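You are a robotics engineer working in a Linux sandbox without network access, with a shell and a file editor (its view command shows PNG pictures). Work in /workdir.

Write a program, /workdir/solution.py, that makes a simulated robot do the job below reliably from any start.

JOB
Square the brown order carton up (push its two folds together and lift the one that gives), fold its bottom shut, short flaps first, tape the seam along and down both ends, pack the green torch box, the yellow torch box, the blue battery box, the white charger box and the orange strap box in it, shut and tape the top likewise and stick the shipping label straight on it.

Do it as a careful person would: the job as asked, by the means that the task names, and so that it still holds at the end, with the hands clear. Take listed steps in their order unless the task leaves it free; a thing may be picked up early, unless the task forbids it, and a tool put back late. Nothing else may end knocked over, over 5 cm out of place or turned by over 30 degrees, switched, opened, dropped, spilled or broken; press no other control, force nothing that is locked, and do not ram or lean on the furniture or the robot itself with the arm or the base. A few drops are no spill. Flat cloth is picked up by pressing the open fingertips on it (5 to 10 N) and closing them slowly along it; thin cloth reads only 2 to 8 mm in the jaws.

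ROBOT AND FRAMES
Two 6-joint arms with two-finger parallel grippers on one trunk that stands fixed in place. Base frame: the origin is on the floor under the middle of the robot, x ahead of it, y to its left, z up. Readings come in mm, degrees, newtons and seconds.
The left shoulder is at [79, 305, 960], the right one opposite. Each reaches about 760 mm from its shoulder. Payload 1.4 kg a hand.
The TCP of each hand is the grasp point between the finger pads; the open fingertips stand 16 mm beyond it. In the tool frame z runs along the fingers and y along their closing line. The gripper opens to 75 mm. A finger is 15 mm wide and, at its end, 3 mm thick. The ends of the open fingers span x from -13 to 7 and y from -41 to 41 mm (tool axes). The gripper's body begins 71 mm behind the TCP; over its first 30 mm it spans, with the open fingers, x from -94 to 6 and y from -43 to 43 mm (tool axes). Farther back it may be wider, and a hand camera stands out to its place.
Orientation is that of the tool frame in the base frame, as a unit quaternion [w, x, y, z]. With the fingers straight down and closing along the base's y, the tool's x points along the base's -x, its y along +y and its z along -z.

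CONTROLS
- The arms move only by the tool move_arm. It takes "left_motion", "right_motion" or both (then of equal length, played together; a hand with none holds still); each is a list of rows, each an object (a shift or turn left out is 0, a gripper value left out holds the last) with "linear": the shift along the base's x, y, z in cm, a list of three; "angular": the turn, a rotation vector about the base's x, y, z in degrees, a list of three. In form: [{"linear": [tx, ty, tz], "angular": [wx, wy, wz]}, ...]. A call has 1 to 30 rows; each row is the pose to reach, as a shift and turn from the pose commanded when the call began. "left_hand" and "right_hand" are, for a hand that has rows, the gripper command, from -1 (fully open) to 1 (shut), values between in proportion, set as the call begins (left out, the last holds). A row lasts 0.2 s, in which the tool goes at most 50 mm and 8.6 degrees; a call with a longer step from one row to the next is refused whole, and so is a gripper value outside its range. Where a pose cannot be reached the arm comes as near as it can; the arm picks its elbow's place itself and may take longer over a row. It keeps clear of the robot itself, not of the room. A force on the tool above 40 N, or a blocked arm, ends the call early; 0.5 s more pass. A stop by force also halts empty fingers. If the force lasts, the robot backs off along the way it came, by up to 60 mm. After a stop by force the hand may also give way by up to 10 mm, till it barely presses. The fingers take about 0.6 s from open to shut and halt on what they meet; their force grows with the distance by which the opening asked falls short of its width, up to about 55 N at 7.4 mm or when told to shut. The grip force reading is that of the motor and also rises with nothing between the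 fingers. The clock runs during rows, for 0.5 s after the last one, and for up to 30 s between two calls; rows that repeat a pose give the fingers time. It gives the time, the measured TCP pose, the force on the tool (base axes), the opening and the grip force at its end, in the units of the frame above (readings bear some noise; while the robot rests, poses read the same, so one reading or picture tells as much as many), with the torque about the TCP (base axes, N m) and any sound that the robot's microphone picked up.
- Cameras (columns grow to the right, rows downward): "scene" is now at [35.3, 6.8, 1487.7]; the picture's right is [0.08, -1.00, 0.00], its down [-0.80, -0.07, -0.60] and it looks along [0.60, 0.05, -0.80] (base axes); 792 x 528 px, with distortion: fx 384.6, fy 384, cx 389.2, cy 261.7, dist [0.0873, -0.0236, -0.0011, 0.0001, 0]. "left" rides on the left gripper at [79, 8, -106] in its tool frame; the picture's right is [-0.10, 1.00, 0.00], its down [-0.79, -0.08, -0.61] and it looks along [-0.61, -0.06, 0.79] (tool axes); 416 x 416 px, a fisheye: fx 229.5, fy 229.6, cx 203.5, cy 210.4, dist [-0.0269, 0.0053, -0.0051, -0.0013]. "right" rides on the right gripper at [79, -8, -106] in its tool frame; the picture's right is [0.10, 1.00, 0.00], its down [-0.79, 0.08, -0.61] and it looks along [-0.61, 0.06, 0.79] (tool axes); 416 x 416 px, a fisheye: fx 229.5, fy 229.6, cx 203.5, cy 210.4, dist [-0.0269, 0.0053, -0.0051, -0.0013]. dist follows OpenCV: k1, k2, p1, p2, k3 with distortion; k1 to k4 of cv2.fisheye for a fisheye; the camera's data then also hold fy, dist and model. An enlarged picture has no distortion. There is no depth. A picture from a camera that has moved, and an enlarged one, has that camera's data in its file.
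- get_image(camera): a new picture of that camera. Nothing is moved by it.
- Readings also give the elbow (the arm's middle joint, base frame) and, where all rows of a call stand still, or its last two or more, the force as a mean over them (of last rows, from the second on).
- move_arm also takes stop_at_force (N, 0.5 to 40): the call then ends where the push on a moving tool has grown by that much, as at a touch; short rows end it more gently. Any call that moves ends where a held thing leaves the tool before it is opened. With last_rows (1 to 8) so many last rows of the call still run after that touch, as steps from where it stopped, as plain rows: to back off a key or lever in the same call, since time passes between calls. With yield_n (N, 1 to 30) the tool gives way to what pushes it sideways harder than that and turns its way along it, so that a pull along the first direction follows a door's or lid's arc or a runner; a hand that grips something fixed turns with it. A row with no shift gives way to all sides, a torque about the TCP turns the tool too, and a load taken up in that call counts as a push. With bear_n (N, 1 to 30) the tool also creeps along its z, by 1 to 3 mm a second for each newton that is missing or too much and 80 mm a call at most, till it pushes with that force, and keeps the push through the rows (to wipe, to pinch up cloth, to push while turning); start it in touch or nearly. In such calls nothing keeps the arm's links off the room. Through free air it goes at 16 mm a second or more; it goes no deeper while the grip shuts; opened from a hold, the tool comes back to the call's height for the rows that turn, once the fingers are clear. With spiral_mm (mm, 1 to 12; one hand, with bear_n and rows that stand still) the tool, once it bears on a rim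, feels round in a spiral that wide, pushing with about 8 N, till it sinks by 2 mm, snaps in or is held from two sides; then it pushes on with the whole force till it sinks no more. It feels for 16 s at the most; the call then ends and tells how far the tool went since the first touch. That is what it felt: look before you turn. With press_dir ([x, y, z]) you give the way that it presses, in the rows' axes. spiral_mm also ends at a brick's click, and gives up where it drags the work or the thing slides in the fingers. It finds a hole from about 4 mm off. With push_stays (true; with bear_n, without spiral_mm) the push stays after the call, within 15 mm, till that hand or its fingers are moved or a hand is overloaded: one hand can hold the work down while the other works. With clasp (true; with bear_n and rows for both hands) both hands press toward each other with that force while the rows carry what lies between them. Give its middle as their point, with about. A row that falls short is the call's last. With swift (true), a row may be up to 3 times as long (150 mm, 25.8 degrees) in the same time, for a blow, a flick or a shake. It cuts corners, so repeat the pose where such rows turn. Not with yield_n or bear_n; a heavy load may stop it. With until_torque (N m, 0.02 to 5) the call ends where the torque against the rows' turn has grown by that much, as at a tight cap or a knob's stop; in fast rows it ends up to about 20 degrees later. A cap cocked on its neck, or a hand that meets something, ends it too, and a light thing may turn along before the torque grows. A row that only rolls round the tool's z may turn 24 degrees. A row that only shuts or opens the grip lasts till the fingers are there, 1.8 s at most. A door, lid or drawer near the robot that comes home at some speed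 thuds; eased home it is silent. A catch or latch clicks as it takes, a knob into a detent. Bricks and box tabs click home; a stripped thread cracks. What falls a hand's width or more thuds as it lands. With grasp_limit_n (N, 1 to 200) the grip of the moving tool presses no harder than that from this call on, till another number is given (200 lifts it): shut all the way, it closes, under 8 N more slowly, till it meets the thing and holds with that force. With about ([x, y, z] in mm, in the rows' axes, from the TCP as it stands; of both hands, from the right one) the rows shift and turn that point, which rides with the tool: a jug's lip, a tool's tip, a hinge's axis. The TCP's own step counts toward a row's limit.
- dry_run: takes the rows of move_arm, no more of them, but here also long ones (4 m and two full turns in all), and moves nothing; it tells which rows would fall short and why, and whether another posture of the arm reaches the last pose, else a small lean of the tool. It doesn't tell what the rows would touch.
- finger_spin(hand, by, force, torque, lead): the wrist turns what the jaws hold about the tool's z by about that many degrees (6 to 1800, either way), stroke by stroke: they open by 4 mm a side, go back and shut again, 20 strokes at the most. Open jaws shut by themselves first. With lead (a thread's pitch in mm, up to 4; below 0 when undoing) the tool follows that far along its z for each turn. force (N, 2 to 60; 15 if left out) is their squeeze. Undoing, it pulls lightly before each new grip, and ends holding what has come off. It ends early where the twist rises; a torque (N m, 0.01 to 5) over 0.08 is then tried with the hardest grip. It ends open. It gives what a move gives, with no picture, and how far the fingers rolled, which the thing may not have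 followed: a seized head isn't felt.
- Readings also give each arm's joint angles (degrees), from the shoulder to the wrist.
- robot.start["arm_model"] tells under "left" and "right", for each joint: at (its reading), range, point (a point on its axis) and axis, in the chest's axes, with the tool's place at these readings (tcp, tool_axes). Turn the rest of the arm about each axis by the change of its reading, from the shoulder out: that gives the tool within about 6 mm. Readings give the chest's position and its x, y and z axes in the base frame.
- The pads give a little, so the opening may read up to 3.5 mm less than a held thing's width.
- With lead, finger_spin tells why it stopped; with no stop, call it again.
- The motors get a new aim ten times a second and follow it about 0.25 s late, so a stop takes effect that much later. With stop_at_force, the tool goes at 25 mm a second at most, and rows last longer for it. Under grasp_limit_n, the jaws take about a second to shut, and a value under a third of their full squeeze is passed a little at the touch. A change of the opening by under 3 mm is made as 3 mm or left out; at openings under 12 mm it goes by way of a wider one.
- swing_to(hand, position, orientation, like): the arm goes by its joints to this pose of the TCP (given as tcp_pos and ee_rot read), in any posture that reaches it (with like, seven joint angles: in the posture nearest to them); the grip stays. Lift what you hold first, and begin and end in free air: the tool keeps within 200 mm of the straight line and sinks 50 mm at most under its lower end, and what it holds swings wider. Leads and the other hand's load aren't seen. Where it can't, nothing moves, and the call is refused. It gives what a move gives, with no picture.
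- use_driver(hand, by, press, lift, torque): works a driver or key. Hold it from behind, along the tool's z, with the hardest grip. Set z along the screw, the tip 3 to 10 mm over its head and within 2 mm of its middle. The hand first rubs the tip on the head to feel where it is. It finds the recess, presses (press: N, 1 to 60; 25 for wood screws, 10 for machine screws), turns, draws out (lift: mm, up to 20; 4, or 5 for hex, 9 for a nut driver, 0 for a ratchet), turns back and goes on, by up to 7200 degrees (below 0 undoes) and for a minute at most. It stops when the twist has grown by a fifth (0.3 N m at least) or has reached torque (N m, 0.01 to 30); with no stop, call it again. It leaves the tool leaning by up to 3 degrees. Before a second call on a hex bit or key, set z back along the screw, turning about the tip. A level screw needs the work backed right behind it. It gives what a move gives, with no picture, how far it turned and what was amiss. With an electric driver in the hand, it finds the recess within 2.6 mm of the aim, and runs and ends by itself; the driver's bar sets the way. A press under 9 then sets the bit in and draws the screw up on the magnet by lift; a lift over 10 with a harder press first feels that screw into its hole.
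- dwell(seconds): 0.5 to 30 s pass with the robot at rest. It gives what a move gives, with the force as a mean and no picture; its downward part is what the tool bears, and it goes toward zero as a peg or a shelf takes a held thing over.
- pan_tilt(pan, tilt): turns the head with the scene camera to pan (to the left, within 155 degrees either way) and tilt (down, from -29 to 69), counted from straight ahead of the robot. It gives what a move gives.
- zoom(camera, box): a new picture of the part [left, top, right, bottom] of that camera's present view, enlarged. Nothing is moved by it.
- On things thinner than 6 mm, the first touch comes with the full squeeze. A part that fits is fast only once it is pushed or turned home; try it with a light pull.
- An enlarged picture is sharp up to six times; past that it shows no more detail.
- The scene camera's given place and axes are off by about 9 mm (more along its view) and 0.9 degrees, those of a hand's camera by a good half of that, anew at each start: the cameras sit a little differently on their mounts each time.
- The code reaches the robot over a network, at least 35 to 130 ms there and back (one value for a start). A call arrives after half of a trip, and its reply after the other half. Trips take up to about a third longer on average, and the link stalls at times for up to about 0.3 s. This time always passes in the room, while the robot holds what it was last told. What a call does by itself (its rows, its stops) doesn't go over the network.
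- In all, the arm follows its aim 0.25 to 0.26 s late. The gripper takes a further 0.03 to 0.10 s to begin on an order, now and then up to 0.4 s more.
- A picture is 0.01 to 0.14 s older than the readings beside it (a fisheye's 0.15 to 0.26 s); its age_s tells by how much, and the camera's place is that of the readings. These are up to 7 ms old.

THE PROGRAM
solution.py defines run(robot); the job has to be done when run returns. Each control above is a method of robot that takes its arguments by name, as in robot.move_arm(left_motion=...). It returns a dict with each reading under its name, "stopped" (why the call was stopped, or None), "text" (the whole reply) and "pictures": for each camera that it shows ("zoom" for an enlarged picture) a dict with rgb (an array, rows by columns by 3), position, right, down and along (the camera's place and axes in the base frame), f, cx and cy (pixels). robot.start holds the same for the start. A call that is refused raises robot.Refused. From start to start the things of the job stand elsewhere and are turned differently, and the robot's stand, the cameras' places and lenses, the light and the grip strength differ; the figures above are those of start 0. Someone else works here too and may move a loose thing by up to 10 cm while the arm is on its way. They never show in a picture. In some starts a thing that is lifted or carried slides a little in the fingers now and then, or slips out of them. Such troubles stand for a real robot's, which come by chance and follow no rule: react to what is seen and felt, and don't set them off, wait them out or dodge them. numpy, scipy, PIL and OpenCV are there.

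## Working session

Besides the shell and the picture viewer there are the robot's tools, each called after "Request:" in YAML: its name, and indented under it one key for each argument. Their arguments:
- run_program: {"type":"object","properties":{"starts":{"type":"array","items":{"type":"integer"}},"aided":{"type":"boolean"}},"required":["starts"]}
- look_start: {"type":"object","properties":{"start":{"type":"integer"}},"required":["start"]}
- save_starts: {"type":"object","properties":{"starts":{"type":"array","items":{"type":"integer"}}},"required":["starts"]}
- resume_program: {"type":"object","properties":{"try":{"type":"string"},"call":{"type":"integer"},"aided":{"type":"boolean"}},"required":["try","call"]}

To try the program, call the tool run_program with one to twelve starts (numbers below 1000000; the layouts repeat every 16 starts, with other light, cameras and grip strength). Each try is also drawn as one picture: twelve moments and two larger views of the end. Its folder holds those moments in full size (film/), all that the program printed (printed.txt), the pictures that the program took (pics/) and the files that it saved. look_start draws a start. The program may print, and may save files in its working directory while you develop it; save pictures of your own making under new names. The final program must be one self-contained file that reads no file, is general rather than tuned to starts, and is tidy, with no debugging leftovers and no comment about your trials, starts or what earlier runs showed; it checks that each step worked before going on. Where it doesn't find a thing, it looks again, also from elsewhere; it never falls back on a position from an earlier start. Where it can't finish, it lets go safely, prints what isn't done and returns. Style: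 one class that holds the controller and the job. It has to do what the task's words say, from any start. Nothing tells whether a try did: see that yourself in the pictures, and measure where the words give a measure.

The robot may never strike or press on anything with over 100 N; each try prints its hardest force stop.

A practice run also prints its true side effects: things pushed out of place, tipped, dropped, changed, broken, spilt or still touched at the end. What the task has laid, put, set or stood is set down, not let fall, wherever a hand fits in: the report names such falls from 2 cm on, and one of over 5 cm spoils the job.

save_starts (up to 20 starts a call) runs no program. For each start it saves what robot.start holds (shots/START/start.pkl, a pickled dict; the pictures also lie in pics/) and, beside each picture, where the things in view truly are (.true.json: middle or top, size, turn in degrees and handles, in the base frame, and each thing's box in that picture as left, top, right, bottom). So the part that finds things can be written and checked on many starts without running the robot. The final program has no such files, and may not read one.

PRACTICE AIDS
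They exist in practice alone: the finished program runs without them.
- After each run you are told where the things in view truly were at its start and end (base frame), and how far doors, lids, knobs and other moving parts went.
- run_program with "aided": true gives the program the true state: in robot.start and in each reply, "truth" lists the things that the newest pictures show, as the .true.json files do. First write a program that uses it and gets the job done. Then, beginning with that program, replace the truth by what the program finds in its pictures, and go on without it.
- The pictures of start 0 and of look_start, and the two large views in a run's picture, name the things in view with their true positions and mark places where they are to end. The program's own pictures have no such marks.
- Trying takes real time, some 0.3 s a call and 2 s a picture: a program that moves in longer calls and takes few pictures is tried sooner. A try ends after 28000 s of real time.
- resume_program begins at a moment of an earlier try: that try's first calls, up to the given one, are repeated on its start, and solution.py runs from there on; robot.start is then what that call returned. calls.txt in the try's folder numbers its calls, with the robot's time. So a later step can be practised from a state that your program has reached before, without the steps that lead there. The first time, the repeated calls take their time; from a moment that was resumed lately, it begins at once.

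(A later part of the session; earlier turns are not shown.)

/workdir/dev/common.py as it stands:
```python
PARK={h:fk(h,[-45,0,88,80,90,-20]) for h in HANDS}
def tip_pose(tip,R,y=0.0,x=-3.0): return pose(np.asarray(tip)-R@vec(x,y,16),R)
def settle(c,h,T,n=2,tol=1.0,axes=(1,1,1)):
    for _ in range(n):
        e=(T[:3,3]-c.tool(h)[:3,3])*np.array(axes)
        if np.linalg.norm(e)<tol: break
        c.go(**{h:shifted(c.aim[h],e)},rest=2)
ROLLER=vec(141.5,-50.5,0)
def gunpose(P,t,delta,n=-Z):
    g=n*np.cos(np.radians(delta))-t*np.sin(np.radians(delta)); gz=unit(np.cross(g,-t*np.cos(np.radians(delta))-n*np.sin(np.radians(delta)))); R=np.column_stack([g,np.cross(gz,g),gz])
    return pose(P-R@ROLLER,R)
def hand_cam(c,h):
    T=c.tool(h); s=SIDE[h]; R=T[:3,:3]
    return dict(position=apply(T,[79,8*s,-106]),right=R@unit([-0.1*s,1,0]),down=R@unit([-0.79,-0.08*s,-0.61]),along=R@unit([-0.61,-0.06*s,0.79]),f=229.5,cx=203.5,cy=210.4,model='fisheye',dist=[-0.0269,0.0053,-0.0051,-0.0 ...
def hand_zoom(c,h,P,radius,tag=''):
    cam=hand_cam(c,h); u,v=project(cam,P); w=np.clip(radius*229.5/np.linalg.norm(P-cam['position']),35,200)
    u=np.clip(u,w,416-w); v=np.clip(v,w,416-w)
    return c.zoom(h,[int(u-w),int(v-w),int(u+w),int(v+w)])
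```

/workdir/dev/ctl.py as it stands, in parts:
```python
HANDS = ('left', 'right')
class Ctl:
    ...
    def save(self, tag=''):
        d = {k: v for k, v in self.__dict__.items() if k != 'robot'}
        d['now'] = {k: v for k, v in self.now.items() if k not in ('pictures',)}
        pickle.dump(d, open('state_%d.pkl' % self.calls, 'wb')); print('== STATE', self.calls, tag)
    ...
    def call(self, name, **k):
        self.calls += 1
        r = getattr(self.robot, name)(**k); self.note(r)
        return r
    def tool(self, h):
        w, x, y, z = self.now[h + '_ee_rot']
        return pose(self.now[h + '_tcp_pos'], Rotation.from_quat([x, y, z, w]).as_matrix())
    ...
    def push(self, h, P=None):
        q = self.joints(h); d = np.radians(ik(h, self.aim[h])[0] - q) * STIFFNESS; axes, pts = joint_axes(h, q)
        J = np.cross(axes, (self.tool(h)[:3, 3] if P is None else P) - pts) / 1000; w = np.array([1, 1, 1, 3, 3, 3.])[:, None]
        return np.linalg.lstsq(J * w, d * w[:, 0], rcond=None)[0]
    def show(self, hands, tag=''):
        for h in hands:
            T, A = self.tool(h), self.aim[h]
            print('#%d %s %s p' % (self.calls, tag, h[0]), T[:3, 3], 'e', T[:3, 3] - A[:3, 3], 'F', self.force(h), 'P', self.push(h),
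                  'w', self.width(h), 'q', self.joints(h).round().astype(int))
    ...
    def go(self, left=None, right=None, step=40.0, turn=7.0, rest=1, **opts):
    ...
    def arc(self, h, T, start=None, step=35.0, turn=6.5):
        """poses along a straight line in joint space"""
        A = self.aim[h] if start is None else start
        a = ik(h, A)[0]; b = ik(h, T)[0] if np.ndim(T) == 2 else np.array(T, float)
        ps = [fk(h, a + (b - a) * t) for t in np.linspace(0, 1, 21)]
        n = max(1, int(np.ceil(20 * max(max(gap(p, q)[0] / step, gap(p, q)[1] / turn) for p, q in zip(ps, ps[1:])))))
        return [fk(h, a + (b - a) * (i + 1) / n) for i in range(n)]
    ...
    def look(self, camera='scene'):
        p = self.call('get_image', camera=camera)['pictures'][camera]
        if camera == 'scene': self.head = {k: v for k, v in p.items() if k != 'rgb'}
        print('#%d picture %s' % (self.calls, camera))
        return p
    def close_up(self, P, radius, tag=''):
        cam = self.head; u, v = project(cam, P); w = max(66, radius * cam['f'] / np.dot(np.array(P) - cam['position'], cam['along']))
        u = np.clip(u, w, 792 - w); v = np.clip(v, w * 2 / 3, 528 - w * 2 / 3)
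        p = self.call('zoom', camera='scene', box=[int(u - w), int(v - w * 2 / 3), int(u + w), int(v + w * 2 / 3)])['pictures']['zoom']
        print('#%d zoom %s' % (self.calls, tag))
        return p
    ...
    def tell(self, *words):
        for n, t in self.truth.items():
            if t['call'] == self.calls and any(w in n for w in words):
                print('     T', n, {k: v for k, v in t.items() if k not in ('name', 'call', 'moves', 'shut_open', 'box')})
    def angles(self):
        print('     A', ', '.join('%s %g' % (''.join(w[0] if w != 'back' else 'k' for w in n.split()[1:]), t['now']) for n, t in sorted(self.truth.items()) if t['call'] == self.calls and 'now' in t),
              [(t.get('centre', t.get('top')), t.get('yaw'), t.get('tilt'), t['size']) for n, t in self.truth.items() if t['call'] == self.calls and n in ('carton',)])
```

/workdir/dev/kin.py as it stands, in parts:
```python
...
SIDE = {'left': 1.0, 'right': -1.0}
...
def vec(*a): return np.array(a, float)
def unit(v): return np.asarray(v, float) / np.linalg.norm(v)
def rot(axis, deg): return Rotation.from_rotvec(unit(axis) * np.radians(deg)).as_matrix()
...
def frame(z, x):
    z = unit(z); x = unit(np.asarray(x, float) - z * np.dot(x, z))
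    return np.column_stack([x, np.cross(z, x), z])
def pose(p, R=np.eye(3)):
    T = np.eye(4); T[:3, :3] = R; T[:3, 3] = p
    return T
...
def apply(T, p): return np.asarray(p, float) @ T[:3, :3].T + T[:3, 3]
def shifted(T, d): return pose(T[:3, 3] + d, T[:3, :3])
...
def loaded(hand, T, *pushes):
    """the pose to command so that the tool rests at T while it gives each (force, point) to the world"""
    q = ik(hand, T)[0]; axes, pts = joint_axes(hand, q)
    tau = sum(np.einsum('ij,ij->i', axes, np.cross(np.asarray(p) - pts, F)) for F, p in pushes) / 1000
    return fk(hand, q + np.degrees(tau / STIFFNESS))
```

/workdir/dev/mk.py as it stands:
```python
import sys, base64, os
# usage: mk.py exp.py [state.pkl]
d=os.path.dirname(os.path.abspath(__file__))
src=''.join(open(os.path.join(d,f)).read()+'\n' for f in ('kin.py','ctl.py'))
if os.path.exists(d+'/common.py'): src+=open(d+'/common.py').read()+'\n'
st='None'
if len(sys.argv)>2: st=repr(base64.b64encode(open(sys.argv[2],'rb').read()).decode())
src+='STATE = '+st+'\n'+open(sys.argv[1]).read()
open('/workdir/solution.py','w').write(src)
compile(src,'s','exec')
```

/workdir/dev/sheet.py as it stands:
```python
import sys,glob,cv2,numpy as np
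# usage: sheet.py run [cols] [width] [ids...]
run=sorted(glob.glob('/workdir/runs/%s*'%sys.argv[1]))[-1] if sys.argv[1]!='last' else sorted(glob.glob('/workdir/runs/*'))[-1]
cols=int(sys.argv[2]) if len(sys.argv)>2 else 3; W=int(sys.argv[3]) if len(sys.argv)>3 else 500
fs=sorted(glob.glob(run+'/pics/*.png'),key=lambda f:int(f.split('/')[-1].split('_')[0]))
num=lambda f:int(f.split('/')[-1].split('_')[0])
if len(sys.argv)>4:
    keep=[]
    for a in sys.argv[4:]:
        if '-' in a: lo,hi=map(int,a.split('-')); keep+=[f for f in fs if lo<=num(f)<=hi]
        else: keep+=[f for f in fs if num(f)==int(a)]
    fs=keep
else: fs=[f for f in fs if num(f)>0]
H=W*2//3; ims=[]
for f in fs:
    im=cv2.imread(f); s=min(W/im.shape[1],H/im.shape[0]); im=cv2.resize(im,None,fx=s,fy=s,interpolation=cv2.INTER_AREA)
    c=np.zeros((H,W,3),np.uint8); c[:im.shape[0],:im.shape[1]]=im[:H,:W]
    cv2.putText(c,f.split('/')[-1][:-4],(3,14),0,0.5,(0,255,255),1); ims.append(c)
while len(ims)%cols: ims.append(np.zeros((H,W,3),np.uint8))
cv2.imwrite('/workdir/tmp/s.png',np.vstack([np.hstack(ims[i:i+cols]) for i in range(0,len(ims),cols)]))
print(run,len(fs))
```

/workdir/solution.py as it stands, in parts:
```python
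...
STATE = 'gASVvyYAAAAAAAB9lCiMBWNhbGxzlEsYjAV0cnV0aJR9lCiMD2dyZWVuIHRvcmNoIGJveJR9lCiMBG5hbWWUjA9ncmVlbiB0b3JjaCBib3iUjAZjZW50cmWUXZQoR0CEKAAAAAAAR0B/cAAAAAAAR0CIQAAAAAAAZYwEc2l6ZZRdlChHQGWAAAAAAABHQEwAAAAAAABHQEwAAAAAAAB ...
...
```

View /workdir/tmp/s.png

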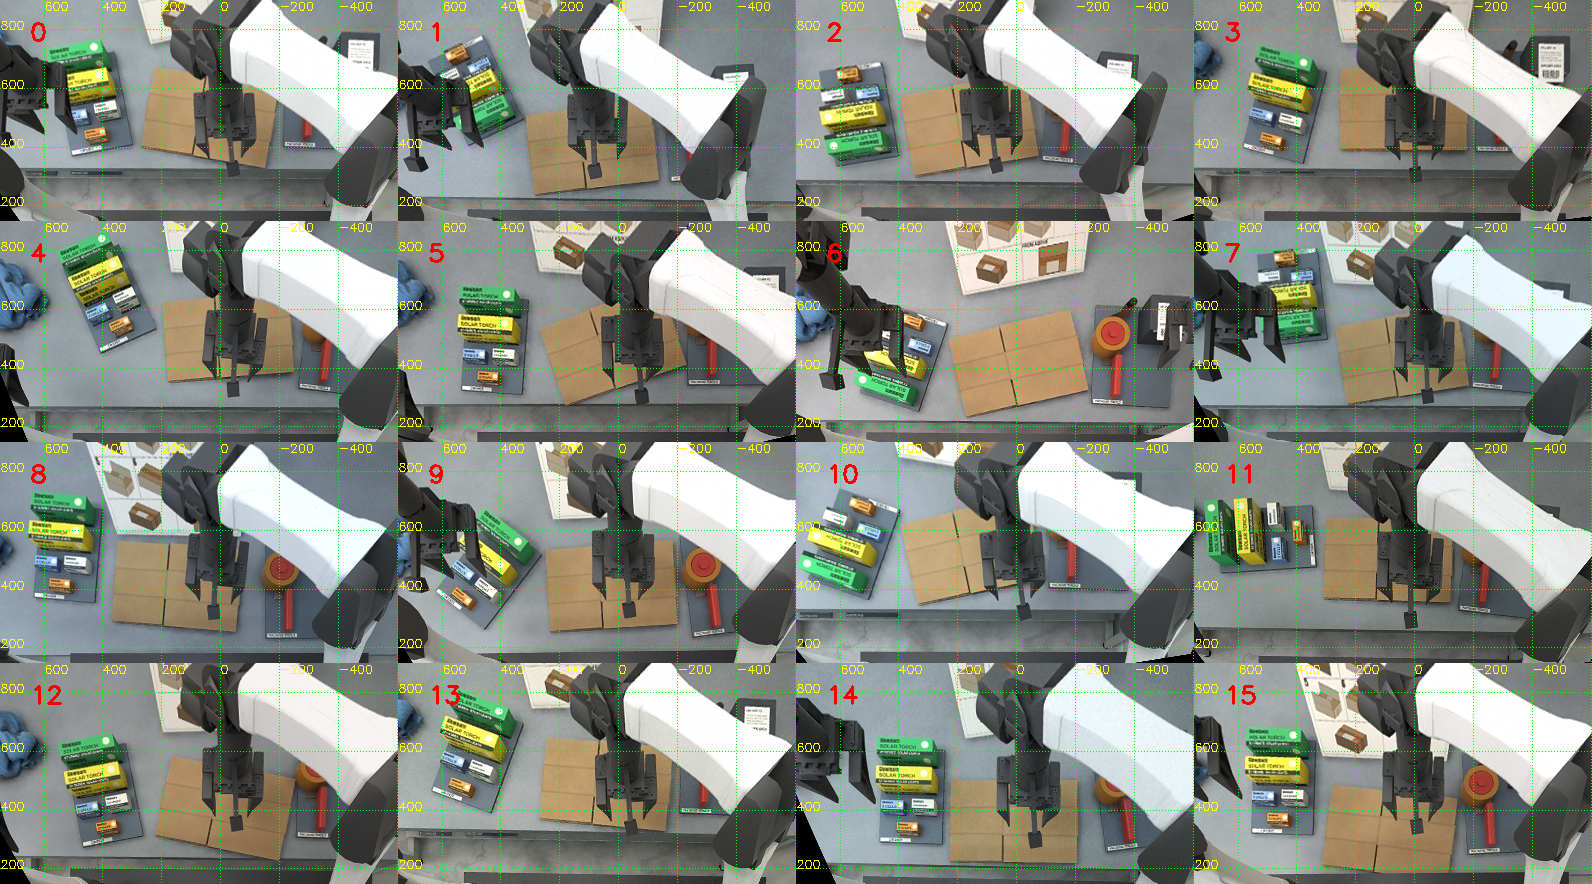

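```bash
cd /workdir; cat >> dev/common.py <<'E'
def carton_frame(c):
    ins=c.truth['carton inside']; yaw=(ins['yaw']+180)%180-90
    C=pose(vec(*ins['top'][:2],740),rot(Z,yaw)); return shifted(C,C[:3,0]*42)
def clasp_pose(h,W,phi=55,half=127,off=(0,0,0)):
    s=SIDE[h]; f=np.radians(phi); R=frame([np.cos(f),-s*np.sin(f),0],[-np.sin(f),-s*np.cos(f),0])
    return W@pose(vec(0,s*half,0)+off-R@vec(7,0,16),R)
def tips(c,h): return apply(c.tool(h),[7,0,16])
E
cat > dev/e7.py <<'E'
def run(robot):
    c=Ctl(robot,STATE)
    c.go(left=c.arc('left',PARK['left']),right=c.arc('right',PARK['right']),grip={'left':0,'right':0})
    c.look()
    C=carton_frame(c); RC=C[:3,:3]; mid=apply(C,[0,-120,60]); lean=rot(Y,-20); shift=40-C[1,3]
    def both(F,a,t=10,tl=15,dy=0,down=2.5,up=0,d=9):
        fold=vec(0,dy-127-180*np.cos(np.radians(a)),4+180*np.sin(np.radians(a))); u=unit(vec(0,dy+127,4)-fold); R=rot(X,t)@lean@frame(-Z,-X)
        T=C@pose(fold+R@vec(-4,-5,d-16),R)
        tip=apply(C,[0,dy+129,up]); L1=tip_pose(tip,RC@rot(X,-tl)@lean@frame(-Z,-X),x=6)
        return dict(left=loaded('left',L1,(RC@(-F*u*vec(1,1,0.3)+vec(0,0,-down)),tip)),right=loaded('right',T,(RC@(F*u+vec(0,0,0.6 if a>2 else -1)),apply(C,fold))))
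    b=both(0,2,8,8,down=0); L0=shifted(b['left'],RC@vec(0,18,0)); R0=shifted(b['right'],RC@vec(0,-16,0))
    c.go(left=c.arc('left',shifted(L0,vec(0,0,80))),right=c.arc('right',shifted(R0,vec(0,0,80))))
    c.go(left=[shifted(L0,vec(0,0,20)),shifted(L0,vec(0,0,-2))],right=[shifted(R0,vec(0,0,20)),shifted(R0,vec(0,0,-2))],step=10,rest=2)
    c.go(**both(8,2,8,10),step=8,rest=2)
    c.go(**both(8,8,10,12),step=8,rest=0);c.go(**both(10,22,12,20),step=8,rest=1)
    c.close_up(mid,300); c.angles(); c.save('lifted')
    for F in (22,26,30):
        ok=c.go(**both(F,22,12,20),step=8,rest=3)
        c.close_up(mid,300); c.angles()
        if not ok or c.truth['carton back wall']['now']<172: break
    c.go(**both(6,28,10,20),step=12,rest=2)
    for a,t,tl,f,up in ((45,5,20,0,0),(55,0,25,0,7),(70,-5,35,0.5,7),(85,-10,45,1,7),(100,-15,50,1,7)):
        c.go(**both(4,a,t,tl,f*shift,0,up),step=10,rest=2)
        c.close_up(mid,300); c.angles()
    c.save('100')
    c.go(**both(0,55,0,40,shift,0,7),step=10,rest=3)
    c.close_up(mid,300); c.angles(); c.tell('carton')
    c.save('free')
E
python3 dev/mk.py dev/e7.py
```

```text
(no output)
```

Request:
run_program:
  starts: [14]
  aided: true

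```text
start 14: the program ran to its end; ended at 38 s after 27 calls; force stops 0; side effects: od carton right is still touched; picture: runs/015_start14/film.png
truly, at the start (base frame, mm): green torch box middle [580.0, 355.0, 776.0], turned -90.0 degrees; brown order carton inside top [337.0, 103.0, 834.0], turned -89.0 degrees; yellow torch box middle [490.0, 355.0, 776.0], turned -90.0 degrees; blue battery box middle [410.0, 408.0, 759.0], turned -90.0 degrees; white charger box middle [409.0, 304.0, 765.0], turned -90.0 degrees; orange strap box middle [340.0, 357.0, 760.0], turned -90.0 degrees; shipping label middle [549.0, -468.0, 823.0], turned -81.0 degrees; brown order carton back bottom flap middle [287.0, -77.0, 752.0], turned to 0.1 degrees (shut 90.0, open 0.0); brown order carton back wall middle [381.0, -76.0, 752.0], turned to 178.0 degrees (shut 90.0, open 0.0); brown order carton front bottom flap middle [286.0, 103.0, 742.0], turned to -0.0 degrees (shut 90.0, open 0.0); brown order carton left bottom flap middle [289.0, 138.0, 749.0], turned to 0.1 degrees (shut 90.0, open 0.0); brown order carton left wall middle [379.0, 139.0, 749.0], turned to 2.0 degrees (shut 90.0, open 0.0); brown order carton back top flap middle [475.0, -75.0, 752.0], turned to 0.1 degrees (shut 90.0, open 0.0); order board middle [460.0, 356.0, 744.0], turned -90.0 degrees; brown order carton front top flap middle [473.0, 104.0, 742.0], turned to -0.0 degrees (shut 90.0, open 0.0); brown order carton left top flap middle [469.0, 139.0, 749.0], turned to 0.1 degrees (shut 90.0, open 0.0)
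truly, at the end (base frame, mm): brown order carton middle [382.0, 41.0, 742.0], turned -88.0 degrees; green torch box middle [580.0, 355.0, 776.0], turned -90.0 degrees; brown order carton inside top [340.0, 40.0, 833.0], turned -88.0 degrees; yellow torch box middle [490.0, 355.0, 776.0], turned -90.0 degrees; blue battery box middle [410.0, 408.0, 759.0], turned -90.0 degrees; white charger box middle [409.0, 304.0, 765.0], turned -90.0 degrees; orange strap box middle [340.0, 357.0, 760.0], turned -90.0 degrees; shipping label middle [549.0, -468.0, 823.0], turned -81.0 degrees; brown order carton left wall middle [380.0, 115.0, 818.0], turned to 54.2 degrees (shut 90.0, open 0.0); brown order carton right wall middle [387.0, -138.0, 816.0], turned to 54.2 degrees (shut 90.0, open 0.0); brown order carton left bottom flap middle [290.0, 112.0, 818.0], turned to 0.1 degrees (shut 90.0, open 0.0); brown order carton left top flap middle [470.0, 118.0, 818.0], turned to -0.7 degrees (shut 90.0, open 0.0); brown order carton back wall middle [385.0, -64.0, 891.0], turned to 125.8 degrees (shut 90.0, open 0.0); brown order carton right bottom flap middle [297.0, -141.0, 815.0], turned to -0.1 degrees (shut 90.0, open 0.0); brown order carton right top flap middle [477.0, -136.0, 815.0], turned to -0.1 degrees (shut 90.0, open 0.0); brown order carton back bottom flap middle [291.0, -67.0, 891.0], turned to 0.0 degrees (shut 90.0, open 0.0)
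truly, parts that move: brown order carton back bottom flap turns from 90 (shut) to 0 (open) degrees: 0.1 at the start, 0 to 0.1 on the way, 0 at the end; brown order carton back wall turns from 90 (shut) to 0 (open) degrees: 178 at the start, 72.5 to 178 on the way, 125.8 at the end; brown order carton front bottom flap turns from 90 (shut) to 0 (open) degrees: -0 at the start, -0 to 0.1 on the way, 0.1 at the end; brown order carton left bottom flap turns from 90 (shut) to 0 (open) degrees: 0.1 at the start, 0.1 to 0.1 on the way, 0.1 at the end; brown order carton left wall turns from 90 (shut) to 0 (open) degrees: 2 at the start, 2 to 107.5 on the way, 54.2 at the end; brown order carton back top flap turns from 90 (shut) to 0 (open) degrees: 0.1 at the start, 0 to 0.1 on the way, 0 at the end; brown order carton front top flap turns from 90 (shut) to 0 (open) degrees: -0 at the start, -0 to -0 on the way, -0 at the end; brown order carton left top flap turns from 90 (shut) to 0 (open) degrees: 0.1 at the start, -0.7 to 0.1 on the way, -0.7 at the end
 -96.5 935.7] e [ 2.7 -9.4  6.5] F [-1.8 -4.3  0.1] P [-0.2  1.9 -2.7] w 0.0 q [ 36  21  90  55 108  32]
#23 zoom 
     A kbf 0, ktf 0, kw 92.4, fbf 0.1, lbf 0.1, ltf -0.7, lw 87.6, rbf -0.1, rw 87.6 []
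#24  l p [373.  177.7 758.1] e [-1.7  4.4 -6.6] F [-0.1  0.5 -0.7] P [ 0.1 -1.2  1.6] w 0.0 q [ -2  37 137 -21  43  20]
#24  r p [383.8 -44.6 927.2] e [-0.3 -5.8  2.1] F [-0.3 -2.1 -0.4] P [ 0.   1.  -0.9] w 0.0 q [ 43  32  76  64 112  38]
#25 zoom 
     A kbf 0, kw 72.5, lbf 0.1, ltf -0.7, lw 107.5, rbf -0.1, rtf -0.1, rw 107.5 [([380.0, 40.0, 747.0], -88.0, 2, [250.0, 96.0, 4.0])]
== STATE 25 100
#26  l p [376.4 180.6 758.5] e [-1.4  0.6 -1.6] F [ 0.8  0.  -0.6] P [ 0.2 -0.1  0.3] w 0.0 q [  2  32 137 -16  54  19]
#26  r p [ 386.5 -195.4  899.2] e [-0.4 -0.7 -1.7] F [ 0.7  0.8 -0.4] P [-0.3  0.2  1. ] w 0.0 q [ 19  10 113  38  97  17]
#27 zoom 
     A kbf 0, kw 125.8, lbf 0.1, ltf -0.7, lw 54.2, rbf -0.1, rtf -0.1, rw 54.2 [([382.0, 41.0, 742.0], -88.0, 0, [250.0, 96.0, 4.0])]
     T carton inside {'top': [340.0, 40.0, 833.0], 'size': [238.0, 168.0], 'yaw': -88.0}
     T carton back bottom flap {'centre': [291.0, -67.0, 891.0], 'handles': [[255.0, -109.0, 891.0]], 'axis': [0.03, -1.0, 0.0], 'pivot': [337.0, -66.0, 891.0], 'now': 0.0}
     T carton back wall {'centre': [385.0, -64.0, 891.0], 'axis': [-1.0, -0.03, 0.0], 'pivot': [388.0, -189.0, 890.0], 'now': 125.8}
     T carton left bottom flap {'centre': [290.0, 112.0, 818.0], 'handles': [[253.0, 94.0, 841.0]], 'axis': [0.02, -0.59, 0.81], 'pivot': [336.0, 114.0, 818.0], 'now': 0.1}
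     T carton left wall {'centre': [380.0, 115.0, 818.0], 'axis': [-1.0, -0.03, 0.0], 'pivot': [381.0, 61.0, 890.0], 'now': 54.2}
     T carton left top flap {'centre': [470.0, 118.0, 818.0], 'handles': [[507.0, 119.0, 818.0]], 'axis': [-0.02, 0.59, -0.81], 'pivot': [424.0, 116.0, 818.0], 'now': -0.7}
     T carton {'centre': [382.0, 41.0, 742.0], 'size': [250.0, 96.0, 4.0], 'yaw': -88.0, 'tilt': 0, 'foot_top_z': [740.0, 743.0]}
     T carton right bottom flap {'centre': [297.0, -141.0, 815.0], 'handles': [[259.0, -125.0, 792.0]], 'axis': [-0.02, 0.59, -0.81], 'pivot': [343.0, -139.0, 815.0], 'now': -0.1}
     T carton right wall {'centre': [387.0, -138.0, 816.0], 'axis': [-1.0, -0.03, 0.0], 'pivot': [385.0, -84.0, 743.0], 'now': 54.2}
     T carton right top flap {'centre': [477.0, -136.0, 815.0], 'handles': [[514.0, -135.0, 815.0]], 'axis': [0.02, -0.59, 0.81], 'pivot': [431.0, -137.0, 815.0], 'now': -0.1}
== STATE 27 free
```

```bash
cd /workdir; python3 dev/sheet.py last 3 480 8-99; grep -E '^ +A|^#.* [lr] p' runs/015_start14/printed.txt | cut -c1-170 | tail -32
```

```text
/workdir/runs/015_start14 10
#7  l p [374.1 233.6 757.5] e [ 8.3 32.1 -7. ] F [-1.3  7.5  2.2] P [ 0.6 -9.7 -2.6] w 0.0 q [  1  26 135  -2  71   9]
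#7  r p [ 384.6 -197.1  814.9] e [  0.9 -42.2 -14.3] F [-0.1 -8.6 -0.2] P [-0.8  9.8  1.1] w 0.0 q [ 12  17 127  15  83  15]
     A ktf 0.1, kw 177.9, fbf 0, lbf 0.1, ltf 0.1, lw 2.1 [([379.0, 106.0, 758.0], -89.0, 8, [250.0, 96.0, 4.0])]
#9  l p [373.7 231.1 757.9] e [ 18.9  72.8 -28.6] F [-1.4 19.   0.9] P [  0.5 -21.6  -1.6] w 0.0 q [  1  26 135  -2  70   9]
#9  r p [ 384.7 -194.   818.3] e [ 11.4 -85.  -27.7] F [  2.  -20.4   2.2] P [-0.5 21.5 -2.2] w 0.0 q [ 12  16 127  15  82  15]
     A ktf 0.1, kw 177.9, fbf 0, lbf 0.1, ltf 0.1, lw 2.1 [([379.0, 106.0, 759.0], -89.0, 8, [250.0, 96.0, 4.0])]
#11  l p [373.4 229.9 758.2] e [ 23.5  84.7 -36.9] F [-1.5 23.2  1.2] P [  0.3 -25.3  -0.8] w 0.0 q [  1  26 135  -2  70   9]
#11  r p [ 384.7 -193.1  818.4] e [ 16.4 -98.3 -34.3] F [  1.4 -23.9   2.6] P [-0.6 25.3 -2.8] w 0.0 q [ 13  16 127  15  82  15]
     A ktf 0.1, kw 177.9, fbf 0, lbf 0.1, ltf 0.1, lw 2.1 [([380.0, 106.0, 759.0], -89.0, 8, [250.0, 96.0, 4.0])]
#13  l p [368.5 226.  756.6] e [ 24.1  93.  -47.6] F [-0.9 26.7 -0.3] P [  0.4 -28.6   0.7] w 0.0 q [  1  26 135  -2  69  10]
#13  r p [ 388.1 -185.9  826.1] e [  25.4 -104.6  -33.8] F [ -0.9 -27.6   8.9] P [ 0.3 29.  -7.4] w 0.0 q [ 13  15 126  14  81  16]
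     A ktf 0, kw 155.9, fbf 0.1, lbf 0.1, ltf -0.7, lw 24.1, rbf -0.1 [([377.0, 102.0, 742.0], -88.0, 0, [250.0, 96.0, 4.0])]
#15  l p [364.  232.1 754.9] e [-4.3 15.  -3.7] F [-2.   3.9  2.1] P [ 1.8 -5.3 -3.3] w 0.0 q [  1  26 135   0  70   9]
#15  r p [ 392.6 -184.2  839.2] e [  6.7 -21.7  -2.3] F [ 0.3 -6.1  1.2] P [-0.9  5.2 -0.8] w 0.0 q [ 15  14 124  18  84  16]
#16  l p [365.9 234.  755. ] e [-10.1  11.2  -6.3] F [-1.4  4.3  2.3] P [ 1.6 -3.4 -0.7] w 0.0 q [  1  26 135  -1  71   9]
#16  r p [ 387.  -155.2  879.4] e [  0.7 -17.3  -2.4] F [-0.1 -2.6 -0.3] P [-0.4  3.6 -0.5] w 0.0 q [ 23  13 114  32  93  22]
     A kw 135.7, lbf 0.1, ltf -0.7, lw 44.3, rbf -0.1, rtf -0.1, rw 44.3 [([374.0, 103.0, 742.0], -87.0, 0, [250.0, 96.0, 4.0])]
#18  l p [371.8 238.1 760.1] e [-3.  13.  -7.9] F [-0.2  1.9 -1. ] P [ 0.1 -3.1  1.9] w 0.0 q [ -2  26 135  -1  66   8]
#18  r p [ 384.8 -127.4  901.7] e [ -1.5 -15.2   0.6] F [-0.4 -3.3  0.7] P [ 0.2  3.2 -1.7] w 0.0 q [ 29  15 106  41  98  26]
     A ktf 0, kw 123.9, lbf 0.1, ltf -0.7, lw 56.1, rbf -0.1, rw 56.1 [([377.0, 106.0, 745.0], -89.0, 1, [250.0, 96.0, 4.0])]
#20  l p [375.4 212.9 760. ] e [ 0.5 14.8 -7.6] F [-0.4  2.8 -0.6] P [ 0.8 -5.  -0.3] w 0.0 q [ -2  29 136  -8  58  12]
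#20  r p [ 386.8 -114.8  923.8] e [  0.9 -13.    2.9] F [-1.2 -3.2  2.3] P [-0.   2.6 -1.9] w 0.0 q [ 32  17  98  49 103  28]
     A kbf 0, ktf 0, kw 109.1, lbf 0.1, ltf -0.7, lw 70.9, rbf -0.1, rw 70.9 [([381.0, 79.0, 746.0], -89.0, 2, [250.0, 96.0, 4.0])]
#22  l p [376.7 181.6 757.4] e [ 1.5 10.6 -8.7] F [ 1.1  2.5 -1.8] P [ 0.  -3.5  1.3] w 0.0 q [  0  34 137 -18  49  20]
#22  r p [388.1 -96.5 935.7] e [ 2.7 -9.4  6.5] F [-1.8 -4.3  0.1] P [-0.2  1.9 -2.7] w 0.0 q [ 36  21  90  55 108  32]
     A kbf 0, ktf 0, kw 92.4, fbf 0.1, lbf 0.1, ltf -0.7, lw 87.6, rbf -0.1, rw 87.6 []
#24  l p [373.  177.7 758.1] e [-1.7  4.4 -6.6] F [-0.1  0.5 -0.7] P [ 0.1 -1.2  1.6] w 0.0 q [ -2  37 137 -21  43  20]
#24  r p [383.8 -44.6 927.2] e [-0.3 -5.8  2.1] F [-0.3 -2.1 -0.4] P [ 0.   1.  -0.9] w 0.0 q [ 43  32  76  64 112  38]
     A kbf 0, kw 72.5, lbf 0.1, ltf -0.7, lw 107.5, rbf -0.1, rtf -0.1, rw 107.5 [([380.0, 40.0, 747.0], -88.0, 2, [250.0, 96.0, 4.0])]
#26  l p [376.4 180.6 758.5] e [-1.4  0.6 -1.6] F [ 0.8  0.  -0.6] P [ 0.2 -0.1  0.3] w 0.0 q [  2  32 137 -16  54  19]
#26  r p [ 386.5 -195.4  899.2] e [-0.4 -0.7 -1.7] F [ 0.7  0.8 -0.4] P [-0.3  0.2  1. ] w 0.0 q [ 19  10 113  38  97  17]
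     A kbf 0, kw 125.8, lbf 0.1, ltf -0.7, lw 54.2, rbf -0.1, rtf -0.1, rw 54.2 [([382.0, 41.0, 742.0], -88.0, 0, [250.0, 96.0, 4.0])]
```

View /workdir/tmp/s.png

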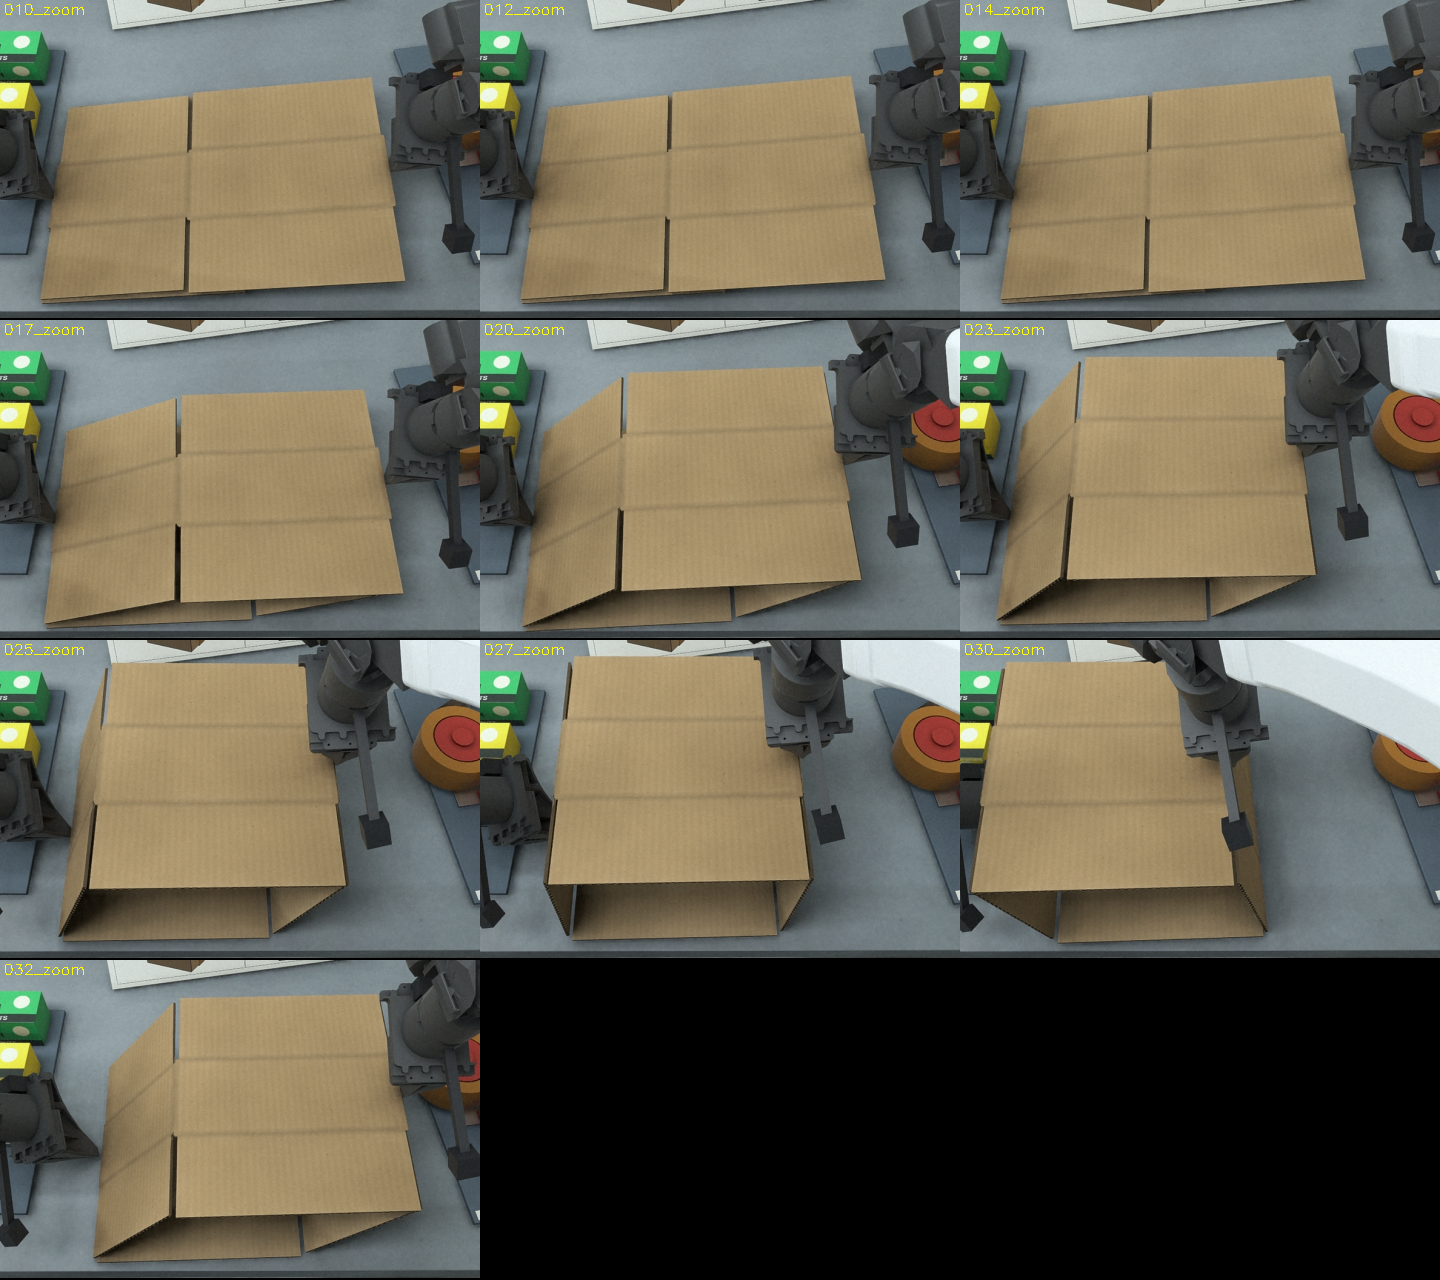

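```bash
cd /workdir; cat > dev/e7b.py <<'E'
def run(robot):
    c=Ctl(robot,STATE); c.verbose=False
    C=pose([379,103,740],rot(Z,1)); RC=C[:3,:3]; mid=apply(C,[0,-60,60]); lean=rot(Y,-20); shift=40-C[1,3]
    def both(F,a,t=10,tl=15,dy=0,down=2.5,up=0,d=9):
        fold=vec(0,dy-127-180*np.cos(np.radians(a)),4+180*np.sin(np.radians(a))); u=unit(vec(0,dy+127,4)-fold); R=rot(X,t)@lean@frame(-Z,-X)
        T=C@pose(fold+R@vec(-4,-5,d-16),R)
        tip=apply(C,[0,dy+129,up]); L1=tip_pose(tip,RC@rot(X,-tl)@lean@frame(-Z,-X),x=6)
        return dict(left=loaded('left',L1,(RC@(-F*u*vec(1,1,0.3)+vec(0,0,-down)),tip)),right=loaded('right',T,(RC@(F*u+vec(0,0,0.6 if a>2 else -1)),apply(C,fold))))
    for a,t,tl in ((100,-15,50),(112,-20,60),(124,-20,65),(134,-20,68)):
        c.go(**both(4,a,t,tl,shift-20,0,10),step=10,rest=2); c.show(HANDS)
        c.close_up(mid,300); c.angles()
        c.go(**both(0,a-30,t,tl,shift-20,0,10),step=10,rest=2)
        b=both(0,a-50,t,tl,shift-20,0,10); c.go(right=shifted(b['right'],vec(0,-15,0)),step=10,rest=3)
        c.close_up(mid,300); c.angles(); c.save()
E
python3 dev/mk.py dev/e7b.py runs/015_start14/state_25.pkl
```

```text
(no output)
```

Request:
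resume_program:
  try: "015_start14"
  call: 25
  aided: true

```text
start 14: the program ran to its end; ended at 77 s after 20 calls; force stops 0; side effects: od charger is still touched; picture: runs/016_start14/film.png
truly, at the start (base frame, mm): green torch box middle [580.0, 355.0, 776.0], turned -90.0 degrees; brown order carton inside top [337.0, 103.0, 834.0], turned -89.0 degrees; yellow torch box middle [490.0, 355.0, 776.0], turned -90.0 degrees; blue battery box middle [410.0, 408.0, 759.0], turned -90.0 degrees; white charger box middle [409.0, 304.0, 765.0], turned -90.0 degrees; orange strap box middle [340.0, 357.0, 760.0], turned -90.0 degrees; shipping label middle [549.0, -468.0, 823.0], turned -81.0 degrees; brown order carton back bottom flap middle [287.0, -77.0, 752.0], turned to 0.1 degrees (shut 90.0, open 0.0); brown order carton back wall middle [381.0, -76.0, 752.0], turned to 178.0 degrees (shut 90.0, open 0.0); brown order carton front bottom flap middle [286.0, 103.0, 742.0], turned to -0.0 degrees (shut 90.0, open 0.0); brown order carton left bottom flap middle [289.0, 138.0, 749.0], turned to 0.1 degrees (shut 90.0, open 0.0); brown order carton left wall middle [379.0, 139.0, 749.0], turned to 2.0 degrees (shut 90.0, open 0.0); brown order carton back top flap middle [475.0, -75.0, 752.0], turned to 0.1 degrees (shut 90.0, open 0.0); order board middle [460.0, 356.0, 744.0], turned -90.0 degrees; brown order carton front top flap middle [473.0, 104.0, 742.0], turned to -0.0 degrees (shut 90.0, open 0.0); brown order carton left top flap middle [469.0, 139.0, 749.0], turned to 0.1 degrees (shut 90.0, open 0.0)
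truly, at the end (base frame, mm): brown order carton middle [381.0, 21.0, 742.0], turned -88.0 degrees; green torch box middle [580.0, 355.0, 776.0], turned -90.0 degrees; brown order carton inside top [339.0, 19.0, 833.0], turned -88.0 degrees; yellow torch box middle [490.0, 355.0, 776.0], turned -90.0 degrees; blue battery box middle [410.0, 408.0, 759.0], turned -90.0 degrees; white charger box middle [412.0, 315.0, 765.0], turned -88.0 degrees; orange strap box middle [340.0, 357.0, 760.0], turned -90.0 degrees; shipping label middle [549.0, -468.0, 823.0], turned -81.0 degrees; brown order carton back wall middle [386.0, -123.0, 853.0], turned to 143.4 degrees (shut 90.0, open 0.0); brown order carton left wall middle [379.0, 75.0, 799.0], turned to 36.6 degrees (shut 90.0, open 0.0); brown order carton back bottom flap middle [293.0, -127.0, 853.0], turned to 0.0 degrees (shut 90.0, open 0.0); brown order carton back top flap middle [480.0, -120.0, 853.0], turned to 0.0 degrees (shut 90.0, open 0.0); brown order carton left top flap middle [469.0, 78.0, 799.0], turned to -0.7 degrees (shut 90.0, open 0.0); brown order carton left bottom flap middle [289.0, 72.0, 799.0], turned to 0.1 degrees (shut 90.0, open 0.0); brown order carton right bottom flap middle [298.0, -181.0, 796.0], turned to -0.1 degrees (shut 90.0, open 0.0); brown order carton front top flap middle [475.0, 24.0, 743.0], turned to 1.0 degrees (shut 90.0, open 0.0)
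truly, parts that move: brown order carton back bottom flap turns from 90 (shut) to 0 (open) degrees: 0.1 at the start, 0 to 0.1 on the way, 0 at the end; brown order carton back wall turns from 90 (shut) to 0 (open) degrees: 178 at the start, 71.1 to 178 on the way, 143.4 at the end; brown order carton front bottom flap turns from 90 (shut) to 0 (open) degrees: -0 at the start, -0 to 0.1 on the way, 0.1 at the end; brown order carton left bottom flap turns from 90 (shut) to 0 (open) degrees: 0.1 at the start, 0.1 to 0.1 on the way, 0.1 at the end; brown order carton left wall turns from 90 (shut) to 0 (open) degrees: 2 at the start, 2 to 108.9 on the way, 36.6 at the end; brown order carton back top flap turns from 90 (shut) to 0 (open) degrees: 0.1 at the start, 0 to 0.1 on the way, 0 at the end; brown order carton front top flap turns from 90 (shut) to 0 (open) degrees: -0 at the start, -0 to 1.1 on the way, 1 at the end; brown order carton left top flap turns from 90 (shut) to 0 (open) degrees: 0.1 at the start, -0.7 to 0.1 on the way, -0.7 at the end
#26  l p [375.1 158.6 761.9] e [-0.7  5.2 -6.1] F [ 0.7  0.7 -1.4] P [ 0.1 -1.7  1.1] w 0.0 q [  2  37 137 -25  44  25]
#26  r p [384.1 -62.4 925.7] e [-0.5 -3.2  0.4] F [-1.9 -3.4 -1.2] P [ 0.   0.5 -0. ] w 0.0 q [ 42  29  80  62 112  37]
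#27 zoom 
     A kbf 0, kw 71.1, lbf 0.1, ltf -0.7, lw 108.9, rbf -0.1, rtf -0.1, rw 108.9 [([381.0, 22.0, 749.0], -88.0, 3, [250.0, 96.0, 4.0])]
#30 zoom 
     A kbf 0, ktf 0, kw 143.4, lbf 0.1, ltf -0.7, lw 36.6, rbf -0.1 [([381.0, 21.0, 742.0], -88.0, 0, [250.0, 96.0, 4.0])]
== STATE 30 
#31  l p [375.5 157.1 765.2] e [0.8 0.  0.7] F [-0.6  0.   0.8] P [-0.1  0.1  0. ] w 0.0 q [ -2  43 137 -35  33  29]
#31  r p [382.7 -22.8 914.1] e [-0.8 -0.9  1.1] F [-1.3 -1.5 -0.7] P [ 0.1  0.  -0.4] w 0.0 q [ 46  39  67  69 115  42]
#32 zoom 
     A kbf 0, ktf 0, kw 143.4, fbf 0.1, ftf 1, lbf 0.1, ltf -0.7, lw 36.6 [([381.0, 21.0, 742.0], -88.0, 0, [250.0, 96.0, 4.0])]
#35 zoom 
     A kbf 0, ktf 0, kw 143.4, ftf 1, lbf 0.1, ltf -0.7, lw 36.6, rbf -0.1 [([381.0, 21.0, 742.0], -88.0, 0, [250.0, 96.0, 4.0])]
== STATE 35 
#36  l p [375.6 158.8 763.1] e [1.1 0.1 0.5] F [-0.7 -0.2  0.4] P [-0.2 -0.1 -0. ] w 0.0 q [ -3  47 137 -42  29  33]
#36  r p [383.4  10.3 896. ] e [ 1.1 -0.8  1.3] F [-1.2 -1.2 -1.3] P [-0.1  0.1 -0.5] w 0.0 q [ 50  47  58  73 116  46]
#37 zoom 
     A kbf 0, ktf 0, kw 143.4, fbf 0.1, ftf 1, lbf 0.1, ltf -0.7, lw 36.6 [([381.0, 21.0, 742.0], -88.0, 0, [250.0, 96.0, 4.0])]
#40 zoom 
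     A kbf 0, ktf 0, kw 143.4, fbf 0.1, lbf 0.1, ltf -0.7, lw 36.6, rbf -0.1 [([381.0, 21.0, 742.0], -88.0, 0, [250.0, 96.0, 4.0])]
== STATE 40 
#41  l p [375.2 159.2 762.6] e [ 0.7 -0.3  1.3] F [-1.4  0.3  1.8] P [-0.1  0.3 -0.2] w 0.0 q [ -4  50 136 -46  25  35]
#41  r p [382.1  34.2 876.6] e [ 0.6 -1.2  2. ] F [-0.8 -0.4 -0.5] P [-0.1  0.3 -0.7] w 0.0 q [ 51  54  50  75 116  47]
#42 zoom 
     A kbf 0, ktf 0, kw 143.4, fbf 0.1, ftf 1, lbf 0.1, ltf -0.7, lw 36.6 [([381.0, 21.0, 742.0], -88.0, 0, [250.0, 96.0, 4.0])]
#45 zoom 
     A kbf 0, ktf 0, kw 143.4, ftf 1, lbf 0.1, ltf -0.7, lw 36.6, rbf -0.1 [([381.0, 21.0, 742.0], -88.0, 0, [250.0, 96.0, 4.0])]
== STATE 45
```

```bash
cd /workdir; cat > dev/e7b.py <<'E'
def run(robot):
    c=Ctl(robot,STATE); c.verbose=False
    C=pose([379,103,740],rot(Z,1)); RC=C[:3,:3]; mid=apply(C,[0,-60,60]); lean=rot(Y,-20); shift=-100
    def both(F,a,dy=shift,down=0,up=10,d=12):
        t=np.interp(a,[30,55,100,125],[8,0,-15,-20]); tl=np.interp(a,[55,100,125],[30,50,62])
        fold=vec(0,dy-127-180*np.cos(np.radians(a)),4+180*np.sin(np.radians(a))); u=unit(vec(0,dy+127,4)-fold); R=rot(X,t)@lean@frame(-Z,-X)
        T=C@pose(fold+R@vec(-4,-5,d-16),R)
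        tip=apply(C,[0,dy+129,up]); L1=tip_pose(tip,RC@rot(X,-tl)@lean@frame(-Z,-X),x=6)
        return dict(left=loaded('left',L1,(RC@(-F*u*vec(1,1,0.3)+vec(0,0,-down)),tip)),right=loaded('right',T,(RC@(F*u+vec(0,0,0.6*(F>0))),apply(C,fold))))
    def sweep(a0,a1,F):
        ps=[both(F,a) for a in np.linspace(a0,a1,int(abs(a1-a0)/8)+2)]
        c.go(**{h:[p[h] for p in ps] for h in HANDS},step=20,rest=2)
    def see(tag):
        c.close_up(mid,300); t=c.truth; print('>>',tag,t['carton left wall']['now'],t['carton']['tilt'],t['carton']['centre'],'P',c.push('right'),c.push('left'),'tip',tips(c,'right'))
    sweep(100,100,4); see('100'); c.call('dwell',seconds=30); see('held 30 s')
    for a in (85,70,55,40,25):
        sweep(a+15,a,0); see('back %d'%a)
    sweep(25,90,4); see(90); sweep(90,125,4); see(125); c.call('dwell',seconds=10)
    for a in (105,85,65,45,25):
        sweep(a+20,a,0); see('back %d'%a)
E
python3 dev/mk.py dev/e7b.py runs/015_start14/state_25.pkl
```

```text
(no output)
```

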